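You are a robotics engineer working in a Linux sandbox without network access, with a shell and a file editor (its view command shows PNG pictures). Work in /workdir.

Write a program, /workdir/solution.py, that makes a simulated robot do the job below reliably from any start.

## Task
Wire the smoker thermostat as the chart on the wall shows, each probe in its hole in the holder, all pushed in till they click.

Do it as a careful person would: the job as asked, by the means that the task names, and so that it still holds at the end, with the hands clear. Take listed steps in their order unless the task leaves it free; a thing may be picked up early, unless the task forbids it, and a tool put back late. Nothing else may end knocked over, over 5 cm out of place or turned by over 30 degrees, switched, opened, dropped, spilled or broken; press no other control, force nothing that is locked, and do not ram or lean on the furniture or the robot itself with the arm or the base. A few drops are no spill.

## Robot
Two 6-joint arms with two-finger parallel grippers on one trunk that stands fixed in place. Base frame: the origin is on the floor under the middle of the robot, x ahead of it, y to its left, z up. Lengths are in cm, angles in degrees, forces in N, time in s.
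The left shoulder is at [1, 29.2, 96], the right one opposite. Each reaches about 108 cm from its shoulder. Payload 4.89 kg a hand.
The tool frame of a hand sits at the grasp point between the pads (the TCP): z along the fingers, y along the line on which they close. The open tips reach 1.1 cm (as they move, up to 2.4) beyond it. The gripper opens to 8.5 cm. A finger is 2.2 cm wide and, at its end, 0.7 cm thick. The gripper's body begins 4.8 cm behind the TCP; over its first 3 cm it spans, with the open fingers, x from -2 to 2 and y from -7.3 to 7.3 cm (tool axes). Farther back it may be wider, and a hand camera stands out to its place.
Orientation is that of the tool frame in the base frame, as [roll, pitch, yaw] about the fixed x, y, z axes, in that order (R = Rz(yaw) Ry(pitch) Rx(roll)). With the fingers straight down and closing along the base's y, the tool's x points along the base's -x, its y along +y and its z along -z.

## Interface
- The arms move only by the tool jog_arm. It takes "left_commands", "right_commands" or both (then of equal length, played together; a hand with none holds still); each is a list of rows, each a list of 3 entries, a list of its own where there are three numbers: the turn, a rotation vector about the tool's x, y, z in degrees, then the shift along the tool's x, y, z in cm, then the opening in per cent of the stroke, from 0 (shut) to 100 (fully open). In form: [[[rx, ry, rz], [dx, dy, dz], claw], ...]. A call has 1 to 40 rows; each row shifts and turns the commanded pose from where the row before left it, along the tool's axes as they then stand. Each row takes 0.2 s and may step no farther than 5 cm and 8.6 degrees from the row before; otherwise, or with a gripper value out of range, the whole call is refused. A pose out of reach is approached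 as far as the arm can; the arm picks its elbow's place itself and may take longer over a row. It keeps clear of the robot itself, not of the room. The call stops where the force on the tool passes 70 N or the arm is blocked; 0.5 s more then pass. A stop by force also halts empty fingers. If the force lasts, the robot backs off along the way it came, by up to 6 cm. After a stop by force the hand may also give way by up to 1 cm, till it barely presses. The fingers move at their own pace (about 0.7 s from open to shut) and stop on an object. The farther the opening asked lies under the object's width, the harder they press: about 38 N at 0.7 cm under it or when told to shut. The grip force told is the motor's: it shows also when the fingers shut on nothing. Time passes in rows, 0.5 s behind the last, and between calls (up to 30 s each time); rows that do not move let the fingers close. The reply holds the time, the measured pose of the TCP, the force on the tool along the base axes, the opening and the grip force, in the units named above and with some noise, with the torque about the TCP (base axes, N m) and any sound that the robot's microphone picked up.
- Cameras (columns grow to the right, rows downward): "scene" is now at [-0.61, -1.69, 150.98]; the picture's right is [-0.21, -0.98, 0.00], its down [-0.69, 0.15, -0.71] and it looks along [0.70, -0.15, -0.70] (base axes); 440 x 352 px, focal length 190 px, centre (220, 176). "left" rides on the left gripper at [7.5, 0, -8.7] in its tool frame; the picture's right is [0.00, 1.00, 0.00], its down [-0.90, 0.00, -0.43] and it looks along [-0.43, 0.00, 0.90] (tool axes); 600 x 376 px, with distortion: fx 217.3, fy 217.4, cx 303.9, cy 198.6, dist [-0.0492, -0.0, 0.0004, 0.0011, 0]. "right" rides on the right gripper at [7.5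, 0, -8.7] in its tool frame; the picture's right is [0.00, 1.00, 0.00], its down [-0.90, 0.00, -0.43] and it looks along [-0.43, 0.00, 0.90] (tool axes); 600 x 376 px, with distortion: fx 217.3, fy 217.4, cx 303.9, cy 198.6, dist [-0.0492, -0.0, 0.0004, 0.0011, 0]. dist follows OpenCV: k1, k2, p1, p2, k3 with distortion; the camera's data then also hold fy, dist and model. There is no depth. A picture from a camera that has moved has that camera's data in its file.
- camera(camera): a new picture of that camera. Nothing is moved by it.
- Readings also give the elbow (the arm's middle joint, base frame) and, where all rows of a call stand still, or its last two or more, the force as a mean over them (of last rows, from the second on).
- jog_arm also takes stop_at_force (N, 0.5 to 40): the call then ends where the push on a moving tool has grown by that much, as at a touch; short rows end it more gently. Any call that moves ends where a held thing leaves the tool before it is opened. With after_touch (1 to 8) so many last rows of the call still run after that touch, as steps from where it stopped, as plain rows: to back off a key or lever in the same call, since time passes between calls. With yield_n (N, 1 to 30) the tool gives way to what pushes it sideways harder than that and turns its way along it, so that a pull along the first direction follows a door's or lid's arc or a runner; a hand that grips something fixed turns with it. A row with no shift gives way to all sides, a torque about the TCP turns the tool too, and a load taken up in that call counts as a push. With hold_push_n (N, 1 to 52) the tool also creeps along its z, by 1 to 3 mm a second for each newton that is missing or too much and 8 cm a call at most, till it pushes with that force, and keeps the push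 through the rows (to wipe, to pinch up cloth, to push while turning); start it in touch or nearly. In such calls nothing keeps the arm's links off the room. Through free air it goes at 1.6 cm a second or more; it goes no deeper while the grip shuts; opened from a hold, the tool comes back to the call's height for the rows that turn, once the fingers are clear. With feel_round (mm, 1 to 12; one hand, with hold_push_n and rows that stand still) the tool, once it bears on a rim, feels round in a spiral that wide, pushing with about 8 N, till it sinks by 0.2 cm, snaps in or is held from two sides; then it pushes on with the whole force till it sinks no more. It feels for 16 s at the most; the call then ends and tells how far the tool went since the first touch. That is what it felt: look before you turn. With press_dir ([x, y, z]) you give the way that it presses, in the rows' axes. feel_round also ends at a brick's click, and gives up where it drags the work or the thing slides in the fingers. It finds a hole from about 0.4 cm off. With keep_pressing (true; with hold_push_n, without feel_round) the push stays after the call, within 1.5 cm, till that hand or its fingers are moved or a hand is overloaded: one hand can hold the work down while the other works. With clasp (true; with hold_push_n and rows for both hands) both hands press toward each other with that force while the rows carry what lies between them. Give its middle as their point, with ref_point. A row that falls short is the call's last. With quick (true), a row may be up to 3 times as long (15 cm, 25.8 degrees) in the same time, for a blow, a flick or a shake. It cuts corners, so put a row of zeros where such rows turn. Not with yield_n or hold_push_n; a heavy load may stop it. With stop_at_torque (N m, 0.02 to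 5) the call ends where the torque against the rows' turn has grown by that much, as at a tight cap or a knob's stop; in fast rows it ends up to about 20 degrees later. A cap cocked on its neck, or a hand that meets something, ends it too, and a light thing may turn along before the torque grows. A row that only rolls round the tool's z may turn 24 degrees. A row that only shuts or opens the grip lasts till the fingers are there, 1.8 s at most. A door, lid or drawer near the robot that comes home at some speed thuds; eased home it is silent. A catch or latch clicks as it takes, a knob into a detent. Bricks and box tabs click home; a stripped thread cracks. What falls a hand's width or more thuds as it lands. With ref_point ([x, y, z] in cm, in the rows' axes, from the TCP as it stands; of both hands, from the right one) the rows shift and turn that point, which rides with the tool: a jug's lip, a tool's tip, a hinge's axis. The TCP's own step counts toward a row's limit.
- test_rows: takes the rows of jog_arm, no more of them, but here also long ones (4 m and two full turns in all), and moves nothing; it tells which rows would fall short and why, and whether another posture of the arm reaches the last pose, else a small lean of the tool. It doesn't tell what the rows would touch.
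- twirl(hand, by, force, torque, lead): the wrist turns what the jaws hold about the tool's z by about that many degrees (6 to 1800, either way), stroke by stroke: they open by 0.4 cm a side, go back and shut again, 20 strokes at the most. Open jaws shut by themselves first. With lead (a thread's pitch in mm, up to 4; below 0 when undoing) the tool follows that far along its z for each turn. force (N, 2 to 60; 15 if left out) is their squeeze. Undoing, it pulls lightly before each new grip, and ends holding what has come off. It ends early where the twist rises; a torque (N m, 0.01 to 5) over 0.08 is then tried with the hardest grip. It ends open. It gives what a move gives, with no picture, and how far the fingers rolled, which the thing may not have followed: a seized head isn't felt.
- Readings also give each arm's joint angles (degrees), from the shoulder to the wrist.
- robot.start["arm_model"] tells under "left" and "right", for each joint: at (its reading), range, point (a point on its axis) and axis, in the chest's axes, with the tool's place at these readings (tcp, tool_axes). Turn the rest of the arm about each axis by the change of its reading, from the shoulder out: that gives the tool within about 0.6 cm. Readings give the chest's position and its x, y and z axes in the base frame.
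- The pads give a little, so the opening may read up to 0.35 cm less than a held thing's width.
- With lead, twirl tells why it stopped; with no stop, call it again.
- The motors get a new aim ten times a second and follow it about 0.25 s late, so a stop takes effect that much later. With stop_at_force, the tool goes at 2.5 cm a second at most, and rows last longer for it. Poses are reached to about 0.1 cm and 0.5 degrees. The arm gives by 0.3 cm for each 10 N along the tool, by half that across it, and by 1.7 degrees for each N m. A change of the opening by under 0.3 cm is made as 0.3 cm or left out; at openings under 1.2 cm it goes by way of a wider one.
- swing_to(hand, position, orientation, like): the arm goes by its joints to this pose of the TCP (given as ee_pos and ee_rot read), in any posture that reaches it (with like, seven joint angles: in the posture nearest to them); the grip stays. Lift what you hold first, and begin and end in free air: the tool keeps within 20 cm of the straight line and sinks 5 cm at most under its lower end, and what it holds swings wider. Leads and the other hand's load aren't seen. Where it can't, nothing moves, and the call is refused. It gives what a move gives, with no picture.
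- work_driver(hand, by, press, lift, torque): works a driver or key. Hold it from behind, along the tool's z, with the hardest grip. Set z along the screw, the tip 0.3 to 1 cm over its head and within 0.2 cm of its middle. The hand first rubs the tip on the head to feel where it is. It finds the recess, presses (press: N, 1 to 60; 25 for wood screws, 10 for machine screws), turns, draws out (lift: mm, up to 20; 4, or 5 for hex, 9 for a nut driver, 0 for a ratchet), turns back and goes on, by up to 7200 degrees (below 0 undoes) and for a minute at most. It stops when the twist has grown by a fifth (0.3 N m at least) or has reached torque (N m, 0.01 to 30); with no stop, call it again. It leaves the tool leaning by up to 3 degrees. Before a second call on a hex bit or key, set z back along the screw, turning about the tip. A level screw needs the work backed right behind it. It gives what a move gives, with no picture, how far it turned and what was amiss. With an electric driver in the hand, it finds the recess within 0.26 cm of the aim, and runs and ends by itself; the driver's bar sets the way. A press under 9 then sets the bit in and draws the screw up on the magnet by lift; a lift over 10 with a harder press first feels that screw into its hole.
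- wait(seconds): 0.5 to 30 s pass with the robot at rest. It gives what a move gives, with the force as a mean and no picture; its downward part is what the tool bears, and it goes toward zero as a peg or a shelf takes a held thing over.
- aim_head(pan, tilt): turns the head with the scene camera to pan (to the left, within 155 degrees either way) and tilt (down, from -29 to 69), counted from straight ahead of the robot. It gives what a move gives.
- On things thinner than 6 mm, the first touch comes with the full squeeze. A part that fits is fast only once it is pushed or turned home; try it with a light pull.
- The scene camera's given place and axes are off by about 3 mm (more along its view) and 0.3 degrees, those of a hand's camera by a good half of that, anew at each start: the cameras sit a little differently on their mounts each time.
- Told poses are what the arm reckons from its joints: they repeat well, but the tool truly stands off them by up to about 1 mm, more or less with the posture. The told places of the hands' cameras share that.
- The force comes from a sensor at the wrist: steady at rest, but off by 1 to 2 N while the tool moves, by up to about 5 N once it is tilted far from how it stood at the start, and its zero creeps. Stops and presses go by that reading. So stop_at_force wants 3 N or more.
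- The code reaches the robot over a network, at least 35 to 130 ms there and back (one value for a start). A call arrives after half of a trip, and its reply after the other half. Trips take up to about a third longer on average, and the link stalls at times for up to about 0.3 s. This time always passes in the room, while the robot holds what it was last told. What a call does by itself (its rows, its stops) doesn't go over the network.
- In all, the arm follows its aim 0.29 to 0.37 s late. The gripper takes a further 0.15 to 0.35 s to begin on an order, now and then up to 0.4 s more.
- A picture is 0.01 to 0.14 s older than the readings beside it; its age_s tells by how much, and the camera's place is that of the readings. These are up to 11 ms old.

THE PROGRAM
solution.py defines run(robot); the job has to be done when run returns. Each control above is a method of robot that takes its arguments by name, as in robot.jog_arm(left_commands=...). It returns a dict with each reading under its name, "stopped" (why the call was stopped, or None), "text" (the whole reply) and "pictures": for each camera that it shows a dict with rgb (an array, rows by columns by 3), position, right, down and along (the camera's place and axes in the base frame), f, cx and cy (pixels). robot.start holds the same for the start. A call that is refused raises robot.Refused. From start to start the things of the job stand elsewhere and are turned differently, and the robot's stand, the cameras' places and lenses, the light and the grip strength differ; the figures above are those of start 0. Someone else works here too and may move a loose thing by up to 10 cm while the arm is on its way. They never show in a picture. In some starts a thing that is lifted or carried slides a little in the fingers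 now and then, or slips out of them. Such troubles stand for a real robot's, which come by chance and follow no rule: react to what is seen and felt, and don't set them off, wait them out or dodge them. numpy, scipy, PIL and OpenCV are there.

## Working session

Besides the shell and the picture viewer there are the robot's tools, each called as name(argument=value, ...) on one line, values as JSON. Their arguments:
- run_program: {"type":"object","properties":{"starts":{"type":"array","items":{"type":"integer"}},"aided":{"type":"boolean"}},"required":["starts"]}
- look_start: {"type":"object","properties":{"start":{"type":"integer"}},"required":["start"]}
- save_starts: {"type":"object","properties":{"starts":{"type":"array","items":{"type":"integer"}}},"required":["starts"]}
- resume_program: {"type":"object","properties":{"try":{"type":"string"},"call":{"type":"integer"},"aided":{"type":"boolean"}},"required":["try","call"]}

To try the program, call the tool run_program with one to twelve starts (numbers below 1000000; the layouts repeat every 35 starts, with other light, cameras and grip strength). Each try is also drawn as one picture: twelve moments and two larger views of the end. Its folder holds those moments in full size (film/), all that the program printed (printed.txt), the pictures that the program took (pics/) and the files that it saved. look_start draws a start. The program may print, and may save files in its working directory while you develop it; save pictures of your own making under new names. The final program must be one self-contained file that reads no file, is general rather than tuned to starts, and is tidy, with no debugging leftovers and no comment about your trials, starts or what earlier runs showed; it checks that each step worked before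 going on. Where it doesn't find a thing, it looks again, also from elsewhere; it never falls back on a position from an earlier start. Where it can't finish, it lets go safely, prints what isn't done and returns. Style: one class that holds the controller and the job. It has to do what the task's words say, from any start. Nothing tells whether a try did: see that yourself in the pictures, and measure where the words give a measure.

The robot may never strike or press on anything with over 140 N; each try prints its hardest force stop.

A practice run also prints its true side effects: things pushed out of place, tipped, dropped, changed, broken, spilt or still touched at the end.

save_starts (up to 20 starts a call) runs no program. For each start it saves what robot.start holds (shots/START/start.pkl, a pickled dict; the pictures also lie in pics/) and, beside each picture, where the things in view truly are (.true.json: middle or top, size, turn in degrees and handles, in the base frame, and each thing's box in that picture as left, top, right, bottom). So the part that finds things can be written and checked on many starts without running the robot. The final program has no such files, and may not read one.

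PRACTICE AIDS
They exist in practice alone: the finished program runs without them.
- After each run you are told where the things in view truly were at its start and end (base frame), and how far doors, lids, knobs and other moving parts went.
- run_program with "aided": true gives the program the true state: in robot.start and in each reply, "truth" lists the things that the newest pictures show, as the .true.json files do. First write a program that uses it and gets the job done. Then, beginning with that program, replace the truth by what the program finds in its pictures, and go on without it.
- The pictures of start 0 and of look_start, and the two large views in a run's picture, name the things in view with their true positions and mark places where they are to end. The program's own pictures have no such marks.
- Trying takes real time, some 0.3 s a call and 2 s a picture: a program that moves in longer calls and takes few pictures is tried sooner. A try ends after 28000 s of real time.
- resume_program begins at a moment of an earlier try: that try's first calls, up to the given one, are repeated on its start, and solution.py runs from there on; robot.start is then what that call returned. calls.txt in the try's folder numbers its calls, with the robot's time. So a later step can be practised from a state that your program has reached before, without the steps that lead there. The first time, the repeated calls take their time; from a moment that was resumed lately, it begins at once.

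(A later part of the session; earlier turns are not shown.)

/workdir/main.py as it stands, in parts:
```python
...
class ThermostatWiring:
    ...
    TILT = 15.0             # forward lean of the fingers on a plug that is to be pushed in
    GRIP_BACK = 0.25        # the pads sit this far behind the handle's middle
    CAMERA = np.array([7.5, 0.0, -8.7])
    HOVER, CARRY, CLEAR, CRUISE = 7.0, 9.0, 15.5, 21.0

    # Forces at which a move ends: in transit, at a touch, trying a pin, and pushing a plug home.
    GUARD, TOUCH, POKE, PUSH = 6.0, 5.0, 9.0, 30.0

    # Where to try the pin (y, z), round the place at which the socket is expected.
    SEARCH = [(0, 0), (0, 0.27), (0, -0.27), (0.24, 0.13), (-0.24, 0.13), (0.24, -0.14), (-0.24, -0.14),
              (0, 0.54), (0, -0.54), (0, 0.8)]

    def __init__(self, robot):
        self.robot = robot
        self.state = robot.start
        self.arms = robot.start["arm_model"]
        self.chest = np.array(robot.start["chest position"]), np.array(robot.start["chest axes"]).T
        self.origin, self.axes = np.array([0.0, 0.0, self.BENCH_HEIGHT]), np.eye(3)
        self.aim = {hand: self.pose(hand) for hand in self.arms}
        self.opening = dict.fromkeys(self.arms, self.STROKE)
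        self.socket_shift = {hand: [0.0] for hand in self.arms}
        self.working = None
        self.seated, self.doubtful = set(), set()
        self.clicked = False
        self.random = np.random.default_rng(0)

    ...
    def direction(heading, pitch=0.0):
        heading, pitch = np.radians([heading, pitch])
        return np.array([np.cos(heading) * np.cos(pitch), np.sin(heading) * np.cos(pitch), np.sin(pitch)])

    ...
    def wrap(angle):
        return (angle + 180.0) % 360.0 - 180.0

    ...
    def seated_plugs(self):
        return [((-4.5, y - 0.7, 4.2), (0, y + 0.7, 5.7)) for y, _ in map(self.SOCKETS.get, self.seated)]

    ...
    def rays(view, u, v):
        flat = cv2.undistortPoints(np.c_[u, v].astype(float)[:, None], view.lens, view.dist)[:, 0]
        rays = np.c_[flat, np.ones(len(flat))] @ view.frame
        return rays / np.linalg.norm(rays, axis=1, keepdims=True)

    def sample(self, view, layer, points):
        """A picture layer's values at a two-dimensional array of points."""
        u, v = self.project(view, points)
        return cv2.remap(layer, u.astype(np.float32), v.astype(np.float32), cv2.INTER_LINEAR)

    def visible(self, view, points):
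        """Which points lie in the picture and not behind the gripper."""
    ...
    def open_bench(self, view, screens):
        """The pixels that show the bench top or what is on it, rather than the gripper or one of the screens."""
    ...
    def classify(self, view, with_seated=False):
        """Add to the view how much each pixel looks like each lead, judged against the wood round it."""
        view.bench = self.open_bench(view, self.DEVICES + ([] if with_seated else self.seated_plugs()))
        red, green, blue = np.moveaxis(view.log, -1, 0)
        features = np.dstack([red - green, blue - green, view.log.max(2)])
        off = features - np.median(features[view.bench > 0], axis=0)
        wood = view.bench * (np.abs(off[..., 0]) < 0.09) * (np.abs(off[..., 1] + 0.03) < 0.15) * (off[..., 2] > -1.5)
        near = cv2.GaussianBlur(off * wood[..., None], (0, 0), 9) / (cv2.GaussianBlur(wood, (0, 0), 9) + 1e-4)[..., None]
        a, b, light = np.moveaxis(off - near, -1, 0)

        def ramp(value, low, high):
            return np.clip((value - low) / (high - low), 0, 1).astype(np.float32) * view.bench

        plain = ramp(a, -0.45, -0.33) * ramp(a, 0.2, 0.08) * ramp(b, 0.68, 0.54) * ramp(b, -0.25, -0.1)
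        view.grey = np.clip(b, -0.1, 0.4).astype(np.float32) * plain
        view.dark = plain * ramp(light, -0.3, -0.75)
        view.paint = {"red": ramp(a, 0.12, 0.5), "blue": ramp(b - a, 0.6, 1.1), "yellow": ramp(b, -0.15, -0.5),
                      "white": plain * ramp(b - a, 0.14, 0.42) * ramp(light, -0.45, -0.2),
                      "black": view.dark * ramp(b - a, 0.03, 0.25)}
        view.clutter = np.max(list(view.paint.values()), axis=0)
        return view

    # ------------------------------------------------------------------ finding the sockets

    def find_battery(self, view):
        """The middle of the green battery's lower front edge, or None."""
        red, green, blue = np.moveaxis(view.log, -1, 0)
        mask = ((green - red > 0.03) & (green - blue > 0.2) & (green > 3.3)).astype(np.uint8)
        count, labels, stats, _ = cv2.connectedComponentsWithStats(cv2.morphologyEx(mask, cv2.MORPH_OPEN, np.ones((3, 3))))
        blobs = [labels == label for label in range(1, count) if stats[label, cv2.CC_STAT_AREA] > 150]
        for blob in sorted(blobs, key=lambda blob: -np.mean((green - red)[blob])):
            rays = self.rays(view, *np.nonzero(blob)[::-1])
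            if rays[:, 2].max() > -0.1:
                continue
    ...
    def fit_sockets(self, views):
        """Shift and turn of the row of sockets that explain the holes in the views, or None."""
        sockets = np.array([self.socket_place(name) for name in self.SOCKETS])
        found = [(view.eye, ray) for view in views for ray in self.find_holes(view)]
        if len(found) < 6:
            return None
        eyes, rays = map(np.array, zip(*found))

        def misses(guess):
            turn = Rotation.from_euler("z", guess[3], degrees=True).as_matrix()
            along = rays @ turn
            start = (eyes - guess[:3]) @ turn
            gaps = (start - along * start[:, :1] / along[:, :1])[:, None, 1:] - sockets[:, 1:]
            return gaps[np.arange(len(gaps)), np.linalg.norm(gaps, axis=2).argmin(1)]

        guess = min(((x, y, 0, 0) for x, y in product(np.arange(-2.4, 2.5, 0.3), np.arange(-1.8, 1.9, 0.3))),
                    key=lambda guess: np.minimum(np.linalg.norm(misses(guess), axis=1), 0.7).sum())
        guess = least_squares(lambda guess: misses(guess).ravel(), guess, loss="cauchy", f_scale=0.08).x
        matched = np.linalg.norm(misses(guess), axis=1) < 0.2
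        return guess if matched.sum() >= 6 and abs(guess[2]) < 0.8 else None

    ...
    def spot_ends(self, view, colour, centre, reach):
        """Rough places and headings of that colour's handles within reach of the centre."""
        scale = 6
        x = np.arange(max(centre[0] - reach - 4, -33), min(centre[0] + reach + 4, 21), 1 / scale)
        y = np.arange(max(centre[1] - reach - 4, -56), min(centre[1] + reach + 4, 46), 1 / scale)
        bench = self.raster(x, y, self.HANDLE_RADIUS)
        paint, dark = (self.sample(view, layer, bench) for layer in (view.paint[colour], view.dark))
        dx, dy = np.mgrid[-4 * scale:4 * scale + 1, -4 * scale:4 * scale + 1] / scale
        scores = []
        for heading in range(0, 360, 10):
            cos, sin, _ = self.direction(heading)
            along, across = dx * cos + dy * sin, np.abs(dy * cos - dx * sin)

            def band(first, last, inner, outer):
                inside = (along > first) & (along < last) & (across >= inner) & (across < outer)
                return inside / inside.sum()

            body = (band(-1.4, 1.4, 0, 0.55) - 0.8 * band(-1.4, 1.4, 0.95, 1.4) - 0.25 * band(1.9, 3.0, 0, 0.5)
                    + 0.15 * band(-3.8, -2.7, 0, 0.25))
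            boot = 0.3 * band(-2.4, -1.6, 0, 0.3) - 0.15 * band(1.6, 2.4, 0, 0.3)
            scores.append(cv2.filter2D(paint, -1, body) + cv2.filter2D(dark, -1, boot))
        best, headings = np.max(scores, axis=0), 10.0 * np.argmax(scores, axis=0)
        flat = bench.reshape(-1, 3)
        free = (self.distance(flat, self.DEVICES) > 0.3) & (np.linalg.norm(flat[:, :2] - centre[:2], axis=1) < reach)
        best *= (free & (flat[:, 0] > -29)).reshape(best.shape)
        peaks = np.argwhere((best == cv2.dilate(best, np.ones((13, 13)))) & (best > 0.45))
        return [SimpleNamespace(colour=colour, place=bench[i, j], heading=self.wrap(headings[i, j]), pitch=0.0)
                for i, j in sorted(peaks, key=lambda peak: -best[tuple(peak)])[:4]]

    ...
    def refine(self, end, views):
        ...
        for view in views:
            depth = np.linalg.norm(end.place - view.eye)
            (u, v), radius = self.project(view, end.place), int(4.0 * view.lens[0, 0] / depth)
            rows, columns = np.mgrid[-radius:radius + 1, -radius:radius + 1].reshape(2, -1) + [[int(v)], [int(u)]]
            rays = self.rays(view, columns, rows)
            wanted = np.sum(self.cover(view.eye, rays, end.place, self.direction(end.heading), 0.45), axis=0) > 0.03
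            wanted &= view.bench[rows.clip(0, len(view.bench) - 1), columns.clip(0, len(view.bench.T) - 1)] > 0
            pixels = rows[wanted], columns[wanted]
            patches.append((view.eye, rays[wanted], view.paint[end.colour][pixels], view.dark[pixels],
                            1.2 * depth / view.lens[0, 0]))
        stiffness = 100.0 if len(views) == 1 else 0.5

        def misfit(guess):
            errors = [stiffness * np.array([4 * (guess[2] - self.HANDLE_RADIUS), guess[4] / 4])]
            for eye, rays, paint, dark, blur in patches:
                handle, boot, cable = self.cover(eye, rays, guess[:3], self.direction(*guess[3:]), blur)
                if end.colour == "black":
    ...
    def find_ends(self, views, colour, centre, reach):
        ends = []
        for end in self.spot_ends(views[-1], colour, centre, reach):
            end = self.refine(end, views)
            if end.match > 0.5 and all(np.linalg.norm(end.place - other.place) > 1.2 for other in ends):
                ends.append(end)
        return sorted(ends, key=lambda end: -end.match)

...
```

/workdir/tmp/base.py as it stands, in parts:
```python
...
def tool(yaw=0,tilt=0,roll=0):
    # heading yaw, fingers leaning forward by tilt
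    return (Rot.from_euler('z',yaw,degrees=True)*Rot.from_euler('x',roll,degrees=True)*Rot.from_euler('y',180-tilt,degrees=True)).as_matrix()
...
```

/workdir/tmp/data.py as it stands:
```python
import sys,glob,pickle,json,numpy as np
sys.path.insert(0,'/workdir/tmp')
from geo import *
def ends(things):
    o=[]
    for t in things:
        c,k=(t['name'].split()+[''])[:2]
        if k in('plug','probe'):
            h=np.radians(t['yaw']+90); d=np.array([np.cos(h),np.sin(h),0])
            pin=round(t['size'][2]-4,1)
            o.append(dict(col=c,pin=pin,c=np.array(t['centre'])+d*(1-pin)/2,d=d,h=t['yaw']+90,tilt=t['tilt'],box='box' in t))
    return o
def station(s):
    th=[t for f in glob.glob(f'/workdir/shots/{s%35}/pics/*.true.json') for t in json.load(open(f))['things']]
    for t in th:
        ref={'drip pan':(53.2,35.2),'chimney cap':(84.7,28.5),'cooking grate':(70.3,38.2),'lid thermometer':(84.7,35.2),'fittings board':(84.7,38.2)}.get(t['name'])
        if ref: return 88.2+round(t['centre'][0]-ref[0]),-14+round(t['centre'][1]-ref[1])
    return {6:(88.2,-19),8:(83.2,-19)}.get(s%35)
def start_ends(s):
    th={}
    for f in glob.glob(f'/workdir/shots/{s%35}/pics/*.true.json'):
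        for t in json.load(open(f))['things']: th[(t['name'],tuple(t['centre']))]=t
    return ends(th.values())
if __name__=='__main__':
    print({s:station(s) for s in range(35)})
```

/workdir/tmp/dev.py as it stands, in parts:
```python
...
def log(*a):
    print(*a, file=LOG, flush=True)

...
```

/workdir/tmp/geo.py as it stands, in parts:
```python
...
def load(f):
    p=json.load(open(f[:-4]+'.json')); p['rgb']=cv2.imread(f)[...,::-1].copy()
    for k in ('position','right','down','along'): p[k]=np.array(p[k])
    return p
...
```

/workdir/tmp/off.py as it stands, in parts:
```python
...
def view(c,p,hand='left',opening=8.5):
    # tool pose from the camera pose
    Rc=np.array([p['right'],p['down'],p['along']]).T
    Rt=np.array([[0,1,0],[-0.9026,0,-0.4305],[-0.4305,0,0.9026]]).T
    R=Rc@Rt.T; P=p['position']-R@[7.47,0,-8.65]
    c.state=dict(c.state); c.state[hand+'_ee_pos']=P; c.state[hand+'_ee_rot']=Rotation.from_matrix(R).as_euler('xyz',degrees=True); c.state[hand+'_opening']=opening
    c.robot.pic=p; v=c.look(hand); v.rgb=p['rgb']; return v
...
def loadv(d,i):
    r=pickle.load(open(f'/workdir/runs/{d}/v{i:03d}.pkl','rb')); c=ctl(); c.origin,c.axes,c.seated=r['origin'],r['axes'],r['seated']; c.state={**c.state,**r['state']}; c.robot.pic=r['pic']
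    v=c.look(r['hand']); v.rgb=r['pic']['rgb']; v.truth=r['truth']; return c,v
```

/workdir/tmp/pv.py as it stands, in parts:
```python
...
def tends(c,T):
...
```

View /workdir/tmp/a.png

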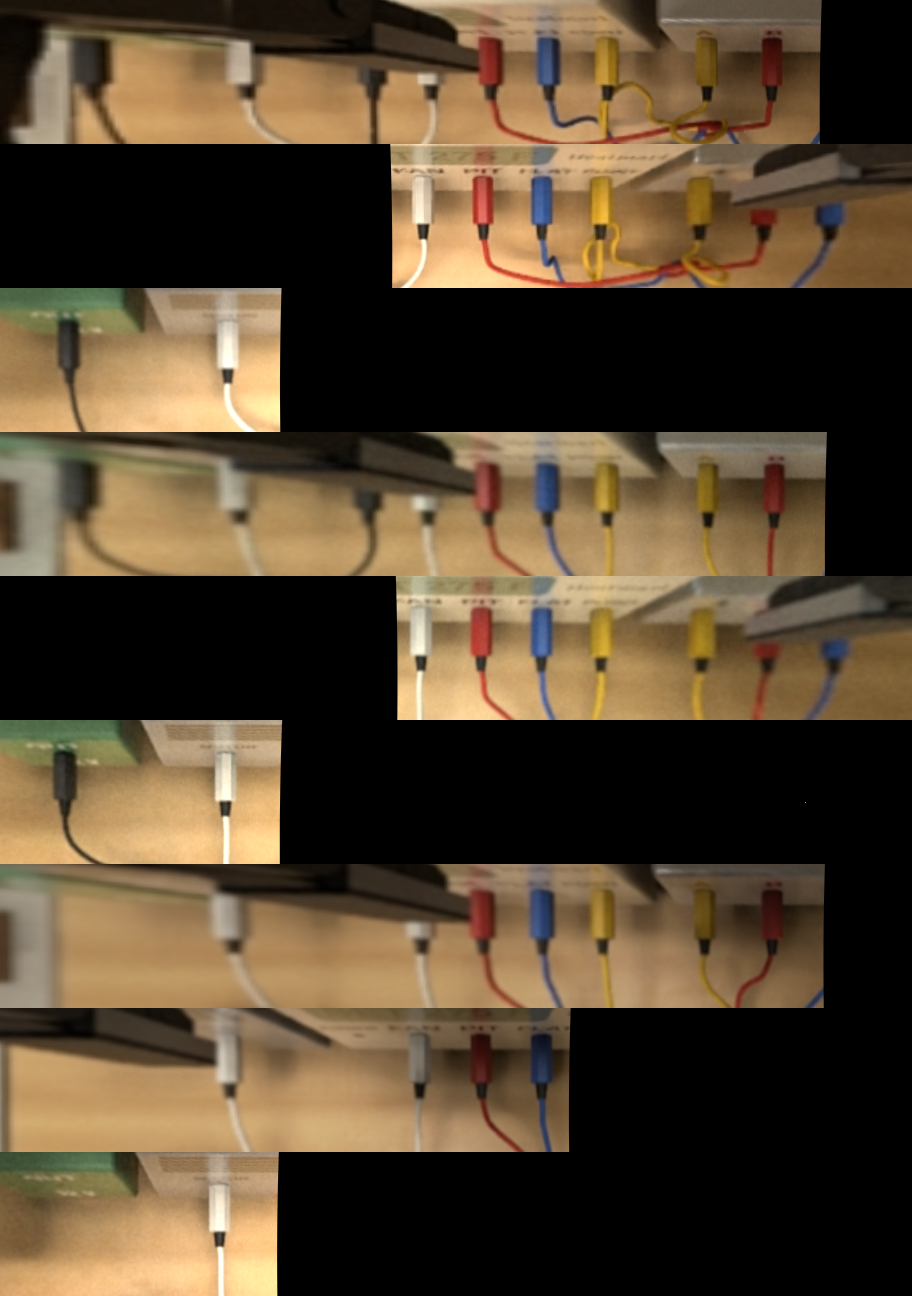

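```bash
cd /workdir; cp main.py tmp/main_v2.py; python3 - <<'E'
s=open('main.py').read()
def rep(a,b):
    global s
    assert s.count(a)==1,(s.count(a),a)
    s=s.replace(a,b)
def between(a,b,new):
    global s
    i=s.index(a); j=s.index(b,i); s=s[:i]+new+s[j:]

rep('''    # Where to try the pin (y, z), round the place at which the socket is expected.
    SEARCH = [(0, 0), (0, 0.27), (0, -0.27), (0.24, 0.13), (-0.24, 0.13), (0.24, -0.14), (-0.24, -0.14),
              (0, 0.54), (0, -0.54), (0, 0.8)]
''','''    # Where to try the pin (y, z): first on the plain front over the socket, then round its expected place.
    SEARCH = [(0, 1.2), (0, 0), (0.3, 0), (-0.3, 0), (0.15, 0.26), (-0.15, 0.26), (-0.15, -0.26), (0.15, -0.26),
              (0.55, 0), (-0.55, 0), (0, 0.52), (0, -0.52), (0, 0.8)]
''')
rep("self.socket_shift = {hand: [0.0] for hand in self.arms}","self.socket_shifts = []")
rep('''        view.clutter = np.max(list(view.paint.values()), axis=0)
        return view
''','''        view.clutter = np.max(list(view.paint.values()), axis=0)
        return view

    @staticmethod
    def foreign(view, colour):
        """How much each pixel looks like a coloured lead other than this one."""
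        return np.max([view.paint[other] for other in ("red", "blue", "yellow") if other != colour], axis=0)

    def unveiled(self, view, colour):
        """A colour's layer, filled in from round about where another lead hides what is under it."""
        bare = 1 - cv2.dilate((self.foreign(view, colour) > 0.4).astype(np.float32), np.ones((3, 3)))
        around = cv2.GaussianBlur(view.paint[colour] * bare, (0, 0), 3) / (cv2.GaussianBlur(bare, (0, 0), 3) + 1e-2)
        return np.where(bare > 0, view.paint[colour], around)
''')
rep("for layer in (view.paint[colour], view.dark))","for layer in (self.unveiled(view, colour), view.dark))")
rep("patches.append((view.eye, rays[wanted], view.paint[end.colour][pixels], view.dark[pixels],","patches.append((view.eye, rays[wanted], self.unveiled(view, end.colour)[pixels], view.dark[pixels],")
rep("        guess = min(((x, y, 0, 0) for x, y in product(np.arange(-2.4, 2.5, 0.3), np.arange(-1.8, 1.9, 0.3))),",
    "        guess = min(((0.3 * x, 0.3 * y, 0, 0) for x, y in product(range(-8, 9), range(-6, 7))),")
open('main.py','w').write(s)
E
cat > tmp/det.py <<'E'
# detection test on stored views: det.py module runprefix...
import sys,re,glob,importlib; sys.path[:0]=['/workdir/tmp','/workdir']
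import off; from off import *
from pv import tends
off.TW=importlib.import_module(sys.argv[1]).ThermostatWiring
out=[]
for d in sorted(sum([glob.glob(f'/workdir/runs/{a}*') for a in sys.argv[2:]],[])):
    L=open(d+'/log.txt').read().split('\n'); seen=set()
    for k,l in enumerate(L):
        m=re.match(r'  look v(\d+)',l); n=re.match(r'  found (?:end\[|nothing )(\w+)',L[k+1]) if m else None
        if not n: continue
        c,v=loadv(d.split('/')[-1],int(m[1])); col=n[1]
        T=[t for t in tends(c,v.truth) if t['col']==col and not(t['m'][2]>4.5 and t['m'][0]>-3) and c.visible(v,t['m']) and np.linalg.norm(t['m'][:2]-v.eye[:2])<25]
        key=(col,tuple(np.round(v.eye/2)),tuple(tuple(np.round(t['m'])) for t in T))
        if not T or key in seen: continue
        seen.add(key); c.classify(v)
        for t in T:
            E=c.find_ends([v],col,t['m'],4.0)
            best=None
            for e in E[:1]:
                sg=np.sign(c.direction(e.heading)@t['d']); err=e.place-(t['m']+sg*t['d']*(1-t['pin'])/2)
                best=(np.linalg.norm(err[:2]),c.wrap(e.heading-t['h']+(sg<0)*180),e.match)
            out.append((d.split('/')[-1],int(m[1]),col,t['pin'],t['tilt'],round(t['m'][2],1),best))
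pickle.dump(out,open(f'/workdir/tmp/det_{sys.argv[1]}.pkl','wb'))
print(len(out),'missed',sum(o[-1] is None for o in out),'bad',sum(o[-1] is not None and (o[-1][0]>0.8 or abs(o[-1][1])>12) for o in out))
E
cp tmp/main_v2.py tmp/mv2.py; (time python3 tmp/det.py mv2 012) 2>&1 | grep -v "^$\|user\|sys" & (python3 tmp/det.py main 012); wait
python3 - <<'E'
import pickle,numpy as np
A=pickle.load(open('/workdir/tmp/det_mv2.pkl','rb'));B=pickle.load(open('/workdir/tmp/det_main.pkl','rb'))
bad=lambda o:o is None or o[0]>0.8 or abs(o[1])>12 or o[2]<0.6
f=lambda o:None if o is None else np.round(o,2).tolist()
for a,b in zip(A,B):
    if bad(a[-1]) or bad(b[-1]): print(a[:-1],f(a[-1]),f(b[-1]))
E
```

```text
459 missed 21 bad 50
real	3m47.315s
459 missed 9 bad 48
('012_start0', 18, 'yellow', 1.4, 90, np.float64(0.7)) [0.92, 4.86, 0.74] [0.84, 4.68, 0.72]
('012_start0', 19, 'yellow', 1.4, 90, np.float64(0.7)) None None
('012_start0', 28, 'yellow', 1.4, 89, np.float64(0.7)) [3.29, 4.77, 0.67] [3.31, 4.38, 0.65]
('012_start0', 35, 'red', 1.4, 90, np.float64(0.7)) [4.23, -2.21, 0.98] [4.23, -2.21, 0.98]
('012_start0', 35, 'red', 5.0, 90, np.float64(0.7)) [4.37, 0.68, 0.98] [4.37, 0.68, 0.98]
('012_start0', 36, 'red', 1.4, 90, np.float64(0.7)) [4.4, -2.11, 0.97] [4.4, -2.11, 0.97]
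('012_start0', 37, 'red', 1.4, 90, np.float64(0.7)) [4.25, -2.44, 0.92] [4.25, -2.44, 0.91]
('012_start0', 37, 'red', 5.0, 90, np.float64(0.7)) [4.36, 0.8, 0.93] [4.36, 0.8, 0.92]
('012_start0', 56, 'black', 1.0, 90, np.float64(0.7)) [0.38, -1.19, 0.59] [0.38, -1.19, 0.59]
('012_start11', 41, 'black', 1.0, 90, np.float64(0.7)) [0.17, 1.55, 0.58] [0.17, 1.55, 0.58]
('012_start17', 13, 'yellow', 5.0, 90, np.float64(0.7)) [4.78, -0.05, 0.99] [4.78, -0.05, 0.99]
('012_start17', 46, 'black', 1.0, 90, np.float64(0.7)) [0.34, 0.27, 0.51] [0.34, 0.27, 0.51]
('012_start17', 49, 'black', 1.0, 90, np.float64(0.7)) [4.81, 9.41, 0.84] [4.81, 9.41, 0.84]
('012_start17', 54, 'black', 1.0, 90, np.float64(0.7)) [0.43, 0.13, 0.51] [0.43, 0.13, 0.51]
('012_start17', 57, 'black', 1.0, 90, np.float64(0.7)) [6.98, 18.49, 0.87] [6.98, 18.49, 0.87]
('012_start17', 61, 'black', 1.0, 90, np.float64(0.7)) [4.73, -9.2, 0.8] [4.73, -9.2, 0.8]
('012_start17', 61, 'black', 1.0, 90, np.float64(0.7)) [4.24, 5.13, 0.8] [4.24, 5.13, 0.8]
('012_start17', 62, 'black', 1.0, 90, np.float64(0.7)) [4.74, 7.42, 0.71] [4.74, 7.42, 0.71]
('012_start17', 70, 'black', 1.0, 90, np.float64(0.7)) [0.41, 0.56, 0.54] [0.41, 0.56, 0.54]
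('012_start17', 73, 'black', 1.0, 90, np.float64(0.7)) [5.83, -16.31, 0.8] [5.83, -16.31, 0.8]
('012_start17', 74, 'black', 1.0, 90, np.float64(0.7)) [6.3, -7.51, 0.69] [6.3, -7.51, 0.69]
('012_start17', 84, 'black', 1.0, 90, np.float64(0.7)) [4.15, 9.6, 0.83] [4.15, 9.6, 0.83]
('012_start17', 85, 'black', 1.0, 90, np.float64(0.7)) [4.58, 10.29, 0.72] [4.58, 10.29, 0.72]
('012_start17', 86, 'black', 1.0, 90, np.float64(0.7)) [4.41, -9.84, 0.8] [4.41, -9.84, 0.8]
('012_start17', 94, 'black', 1.0, 90, np.float64(0.7)) [4.2, 9.3, 0.79] [4.2, 9.3, 0.79]
('012_start17', 95, 'black', 1.0, 90, np.float64(0.7)) [4.4, -9.73, 0.8] [4.4, -9.73, 0.8]
('012_start17', 106, 'black', 1.0, 90, np.float64(0.7)) [6.38, 19.14, 0.81] [6.38, 19.14, 0.81]
('012_start17', 106, 'black', 1.0, 90, np.float64(0.7)) [5.9, -14.86, 0.78] [5.9, -14.86, 0.78]
('012_start17', 107, 'black', 1.0, 90, np.float64(0.7)) [6.35, -9.08, 0.69] [6.35, -9.08, 0.69]
('012_start17', 108, 'black', 1.0, 90, np.float64(0.7)) [5.73, -14.63, 0.73] [5.73, -14.63, 0.73]
('012_start17', 131, 'black', 1.0, 90, np.float64(0.7)) [4.59, -10.9, 0.81] [4.59, -10.9, 0.81]
('012_start17', 139, 'black', 1.0, 90, np.float64(0.7)) [6.03, 15.24, 0.88] [6.03, 15.24, 0.88]
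('012_start17', 140, 'black', 1.0, 90, np.float64(0.7)) [6.16, -11.84, 0.78] [6.16, -11.84, 0.78]
('012_start17', 141, 'black', 1.0, 90, np.float64(0.7)) [6.2, 13.76, 0.76] [6.2, 13.76, 0.76]
('012_start17', 141, 'black', 1.0, 90, np.float64(0.7)) [5.99, -12.05, 0.73] [5.99, -12.05, 0.73]
('012_start17', 144, 'black', 1.0, 90, np.float64(0.7)) [0.48, -0.0, 0.55] [0.48, -0.0, 0.55]
('012_start17', 151, 'black', 1.0, 90, np.float64(0.7)) [3.26, 6.24, 0.79] [3.26, 6.24, 0.79]
('012_start17', 152, 'black', 1.0, 90, np.float64(0.7)) [3.82, -6.6, 0.81] [3.82, -6.6, 0.81]
('012_start17', 153, 'black', 1.0, 90, np.float64(0.7)) [3.81, 4.59, 0.82] [3.81, 4.59, 0.82]
('012_start2', 16, 'yellow', 5.0, 90, np.float64(0.7)) [3.53, -18.04, 0.58] [0.25, -0.56, 0.66]
('012_start2', 20, 'yellow', 5.0, 90, np.float64(0.7)) None None
('012_start2', 21, 'yellow', 5.0, 90, np.float64(0.7)) None [0.32, -0.76, 0.57]
('012_start2', 24, 'yellow', 5.0, 90, np.float64(0.7)) None [0.24, -1.56, 0.71]
('012_start2', 26, 'yellow', 5.0, 90, np.float64(0.7)) None [0.31, -0.59, 0.57]
('012_start2', 46, 'yellow', 5.0, 90, np.float64(0.7)) None [0.3, -0.69, 0.56]
('012_start2', 51, 'yellow', 5.0, 90, np.float64(0.7)) None [0.21, 0.64, 0.55]
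('012_start2', 62, 'yellow', 5.0, 90, np.float64(0.7)) None [0.32, -0.68, 0.57]
('012_start2', 84, 'white', 1.0, 90, np.float64(0.7)) [4.58, 5.15, 0.94] [4.58, 5.15, 0.94]
('012_start2', 86, 'white', 1.0, 90, np.float64(0.7)) [4.51, 4.24, 0.93] [4.51, 4.24, 0.93]
('012_start2', 92, 'black', 1.0, 90, np.float64(0.7)) [4.98, -3.72, 0.85] [4.98, -3.72, 0.85]
('012_start2', 97, 'black', 1.0, 90, np.float64(0.7)) [0.15, -0.82, 0.59] [0.15, -0.82, 0.59]
('012_start2', 106, 'yellow', 5.0, 95, np.float64(1.0)) [0.54, -5.26, 0.57] [0.48, -3.81, 0.6]
('012_start2', 107, 'yellow', 5.0, 95, np.float64(1.0)) None [0.48, -4.07, 0.5]
('012_start2', 108, 'yellow', 5.0, 95, np.float64(1.0)) [0.39, -3.94, 0.53] [0.35, -3.08, 0.7]
('012_start2', 109, 'yellow', 5.0, 98, np.float64(1.2)) None None
('012_start2', 110, 'yellow', 5.0, 98, np.float64(1.2)) [0.56, -1.33, 0.54] [0.47, 1.76, 0.65]
('012_start2', 111, 'yellow', 5.0, 98, np.float64(1.2)) None [0.47, -1.64, 0.61]
('012_start2', 112, 'yellow', 5.0, 98, np.float64(1.2)) None [0.3, 0.71, 0.64]
('012_start2', 113, 'yellow', 5.0, 98, np.float64(1.2)) None None
('012_start2', 114, 'yellow', 5.0, 98, np.float64(1.2)) [0.55, -1.03, 0.55] [0.46, 1.49, 0.65]
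('012_start2', 118, 'yellow', 5.0, 98, np.float64(1.2)) [0.59, -1.74, 0.53] [0.51, 1.05, 0.62]
('012_start2', 124, 'yellow', 5.0, 98, np.float64(1.2)) None [0.35, 1.22, 0.56]
('012_start2', 144, 'yellow', 5.0, 98, np.float64(1.2)) None None
('012_start2', 146, 'yellow', 5.0, 98, np.float64(1.2)) None [0.47, -2.02, 0.62]
('012_start2', 153, 'yellow', 5.0, 98, np.float64(1.2)) [3.83, 17.27, 0.56] [0.49, 2.41, 0.62]
('012_start23', 21, 'yellow', 1.4, 69, np.float64(1.1)) [0.32, 13.02, 0.93] [0.32, 13.02, 0.93]
('012_start23', 26, 'yellow', 1.4, 90, np.float64(0.7)) None [1.23, 57.94, 0.51]
('012_start23', 27, 'yellow', 1.4, 90, np.float64(0.7)) [1.62, 19.21, 0.57] [0.65, 1.39, 0.61]
('012_start23', 39, 'yellow', 1.4, 76, np.float64(1.0)) [1.56, -15.54, 0.51] [1.56, -15.54, 0.51]
('012_start23', 40, 'yellow', 1.4, 76, np.float64(1.0)) [0.32, -7.91, 0.53] [0.3, -10.12, 0.58]
('012_start23', 41, 'yellow', 1.4, 76, np.float64(1.0)) [1.18, -12.97, 0.54] [1.13, -12.4, 0.52]
('012_start23', 63, 'white', 1.0, 70, np.float64(1.2)) [0.73, 13.05, 0.93] [0.73, 13.05, 0.93]
('012_start23', 65, 'white', 1.0, 70, np.float64(1.2)) [0.93, 11.95, 0.78] [0.93, 11.95, 0.78]
('012_start23', 66, 'white', 1.0, 63, np.float64(1.3)) [0.86, -22.7, 0.77] [0.86, -22.7, 0.77]
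('012_start23', 67, 'white', 1.0, 63, np.float64(1.3)) [0.36, -33.12, 0.71] [0.36, -33.12, 0.71]
('012_start23', 68, 'white', 1.0, 63, np.float64(1.3)) [1.25, -30.28, 0.64] [1.25, -30.28, 0.64]
('012_start23', 91, 'yellow', 1.4, 79, np.float64(0.9)) None None
('012_start23', 92, 'yellow', 1.4, 79, np.float64(0.9)) [0.1, -12.49, 0.93] [0.1, -12.48, 0.92]
('012_start23', 94, 'yellow', 1.4, 79, np.float64(0.9)) [1.42, -14.77, 0.54] [1.42, -14.7, 0.52]
('012_start23', 155, 'yellow', 1.4, 71, np.float64(1.1)) [0.22, -20.71, 0.94] [0.22, -20.71, 0.93]
('012_start23', 156, 'yellow', 1.4, 71, np.float64(1.1)) [0.36, -13.64, 0.61] [0.36, -13.81, 0.71]
('012_start23', 157, 'yellow', 1.4, 71, np.float64(1.1)) None None
('012_start5', 46, 'black', 1.0, 90, np.float64(0.7)) None None
('012_start5', 46, 'black', 1.0, 90, np.float64(0.7)) None None
```

```bash
cd /workdir; python3 tmp/pv.py black 5 012_start5:46,47 012_start17:46,70 012_start0:56 012_start11:41 012_start2:97
```

```text
(no output)
```

View /workdir/tmp/a.png

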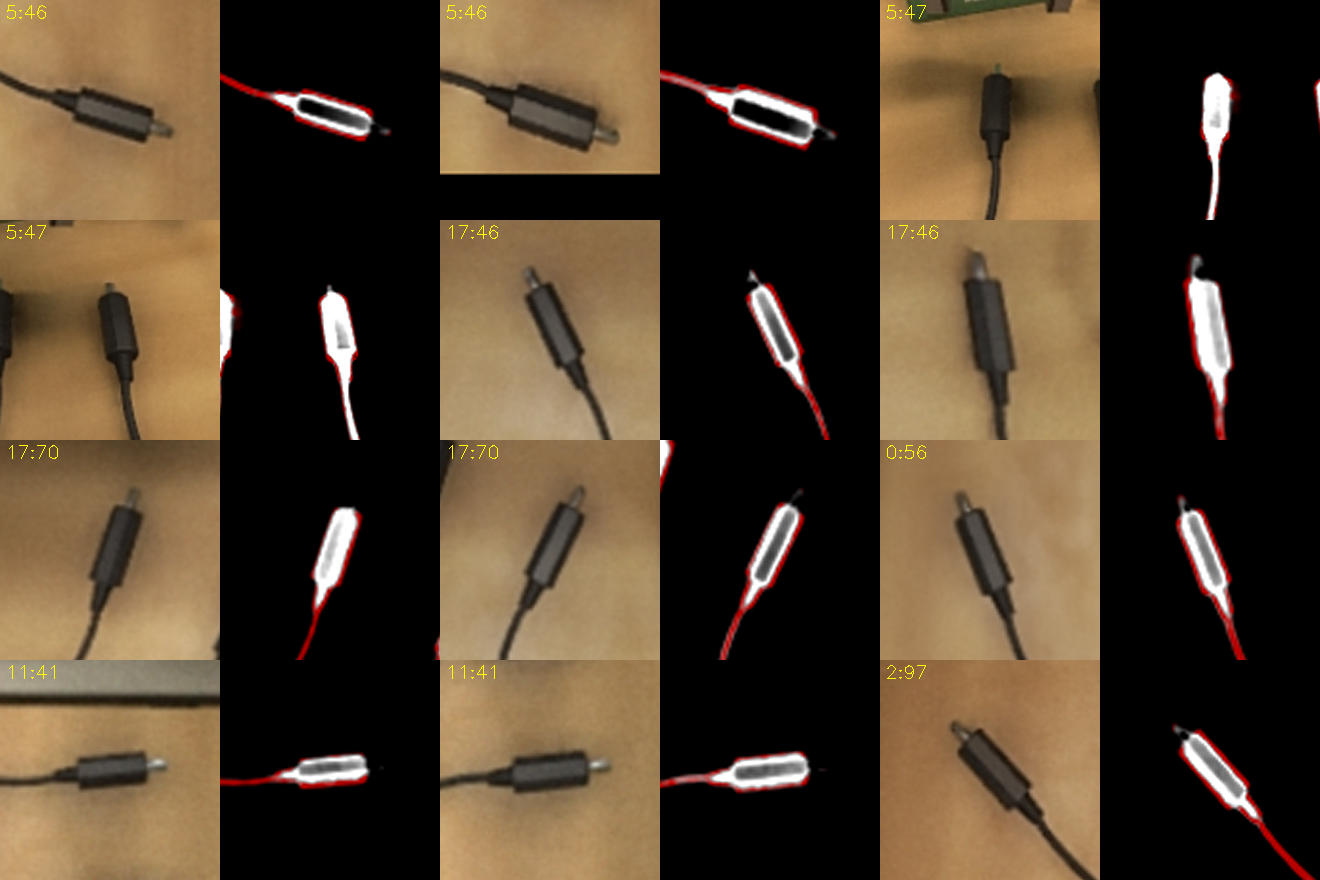

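```bash
cd /workdir; cat > tmp/feat.py <<'E'
import sys,re,glob; sys.path[:0]=['/workdir/tmp','/workdir']
from off import *
from pv import tends
import cv2
def feats(c,view):
        view.bench = c.open_bench(view, c.DEVICES + c.seated_plugs())
        red, green, blue = np.moveaxis(view.log, -1, 0)
        features = np.dstack([red - green, blue - green, view.log.max(2)])
        med=np.median(features[view.bench > 0], axis=0); off = features - med
        wood = view.bench * (np.abs(off[..., 0]) < 0.09) * (np.abs(off[..., 1] + 0.03) < 0.15) * (off[..., 2] > -1.5)
        near = cv2.GaussianBlur(off * wood[..., None], (0, 0), 9) / (cv2.GaussianBlur(wood, (0, 0), 9) + 1e-4)[..., None]
        return (off-near).astype(np.float32),med
P={k:[] for k in TW.CHART}; P['wood']=[]; meds=[]
for d in sorted(glob.glob('/workdir/runs/012*')+glob.glob('/workdir/runs/008*')):
    fs=sorted(glob.glob(d+'/v*.pkl'))[5:60:2]
    for f in fs:
        try: c,v=loadv(d.split('/')[-1],int(f[-7:-4]))
        except Exception as e: continue
        if v.tool[0][2]<9: continue
        F,med=feats(c,v); meds.append(med)
        P['wood'].append(F[v.bench>0][::150])
        for t in tends(c,v.truth):
            if t['m'][2]>0.8 or not c.visible(v,t['m']) or np.linalg.norm(t['m'][:2]-v.eye[:2])>20 or abs(c.wrap(t['h']))>60: continue
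            ctr=t['m']+t['d']*(1-t['pin'])/2
            pts=ctr+np.linspace(-.7,.7,5)[:,None,None]*t['d']+np.linspace(-.2,.2,3)[:,None]*np.cross(t['d'],[0,0,1])
            if c.sample(v,v.bench,pts).min()<1: continue
            P[t['col']].append(c.sample(v,F,pts).reshape(-1,3))
pickle.dump(P,open('/workdir/tmp/feat.pkl','wb'))
print(np.percentile(meds,[0,10,50,90,100],axis=0).T)
im=np.full((700,1400,3),200,np.uint8)
col=dict(blue=(255,0,0),red=(0,0,255),yellow=(0,200,255),white=(255,255,255),black=(0,0,0),wood=(40,120,60))
for k in ['wood',*TW.CHART]:
    X=np.vstack(P[k]); print(k,len(X),*[np.percentile(X[:,i],[1,5,50,95,99]) for i in range(3)])
    for a,b,l in X:
        cv2.circle(im,(int(350+a*220),int(450-b*220)),1,col[k],-1); cv2.circle(im,(int(1150+l*220),int(450-b*220)),1,col[k],-1)
for g in np.arange(-1.5,2.1,.5):
    cv2.line(im,(0,int(450-g*220)),(1400,int(450-g*220)),(120,120,120),1); cv2.putText(im,str(g),(0,int(450-g*220)),0,.5,0)
    for x0 in(350,1150): cv2.line(im,(int(x0+g*220),0),(int(x0+g*220),700),(120,120,120),1); cv2.putText(im,str(g),(int(x0+g*220),690),0,.5,0)
cv2.imwrite('/workdir/tmp/a.png',im)
E
python3 tmp/feat.py
```

```text
[[ 0.19  0.2   0.24  0.32  0.33]
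 [-0.53 -0.5  -0.43 -0.39 -0.36]
 [ 4.6   4.82  4.99  5.16  5.28]]
wood 114078 [-0.17 -0.03 -0.    0.02  0.38] [-0.32 -0.03  0.    0.09  0.35] [-0.7  -0.19  0.    0.07  0.16]
blue 555 [-0.7  -0.68 -0.57 -0.33 -0.23] [0.51 0.65 0.85 0.94 0.96] [-0.58 -0.42 -0.14  0.05  0.14]
yellow 1005 [-0.5  -0.25 -0.    0.04  0.05] [-0.97 -0.88 -0.64  0.5   0.81] [-0.59 -0.4   0.17  0.35  0.41]
red 1650 [0.37 0.58 0.75 0.87 0.91] [-0.08  0.03  0.21  0.27  0.3 ] [-0.46 -0.29  0.02  0.18  0.26]
white 615 [-0.2  -0.2  -0.18 -0.14 -0.11] [0.18 0.21 0.29 0.35 0.36] [-0.05  0.08  0.26  0.46  0.59]
black 825 [-0.21 -0.2  -0.16 -0.07 -0.04] [0.12 0.18 0.32 0.37 0.38] [-1.07 -0.99 -0.75 -0.47 -0.07]
```

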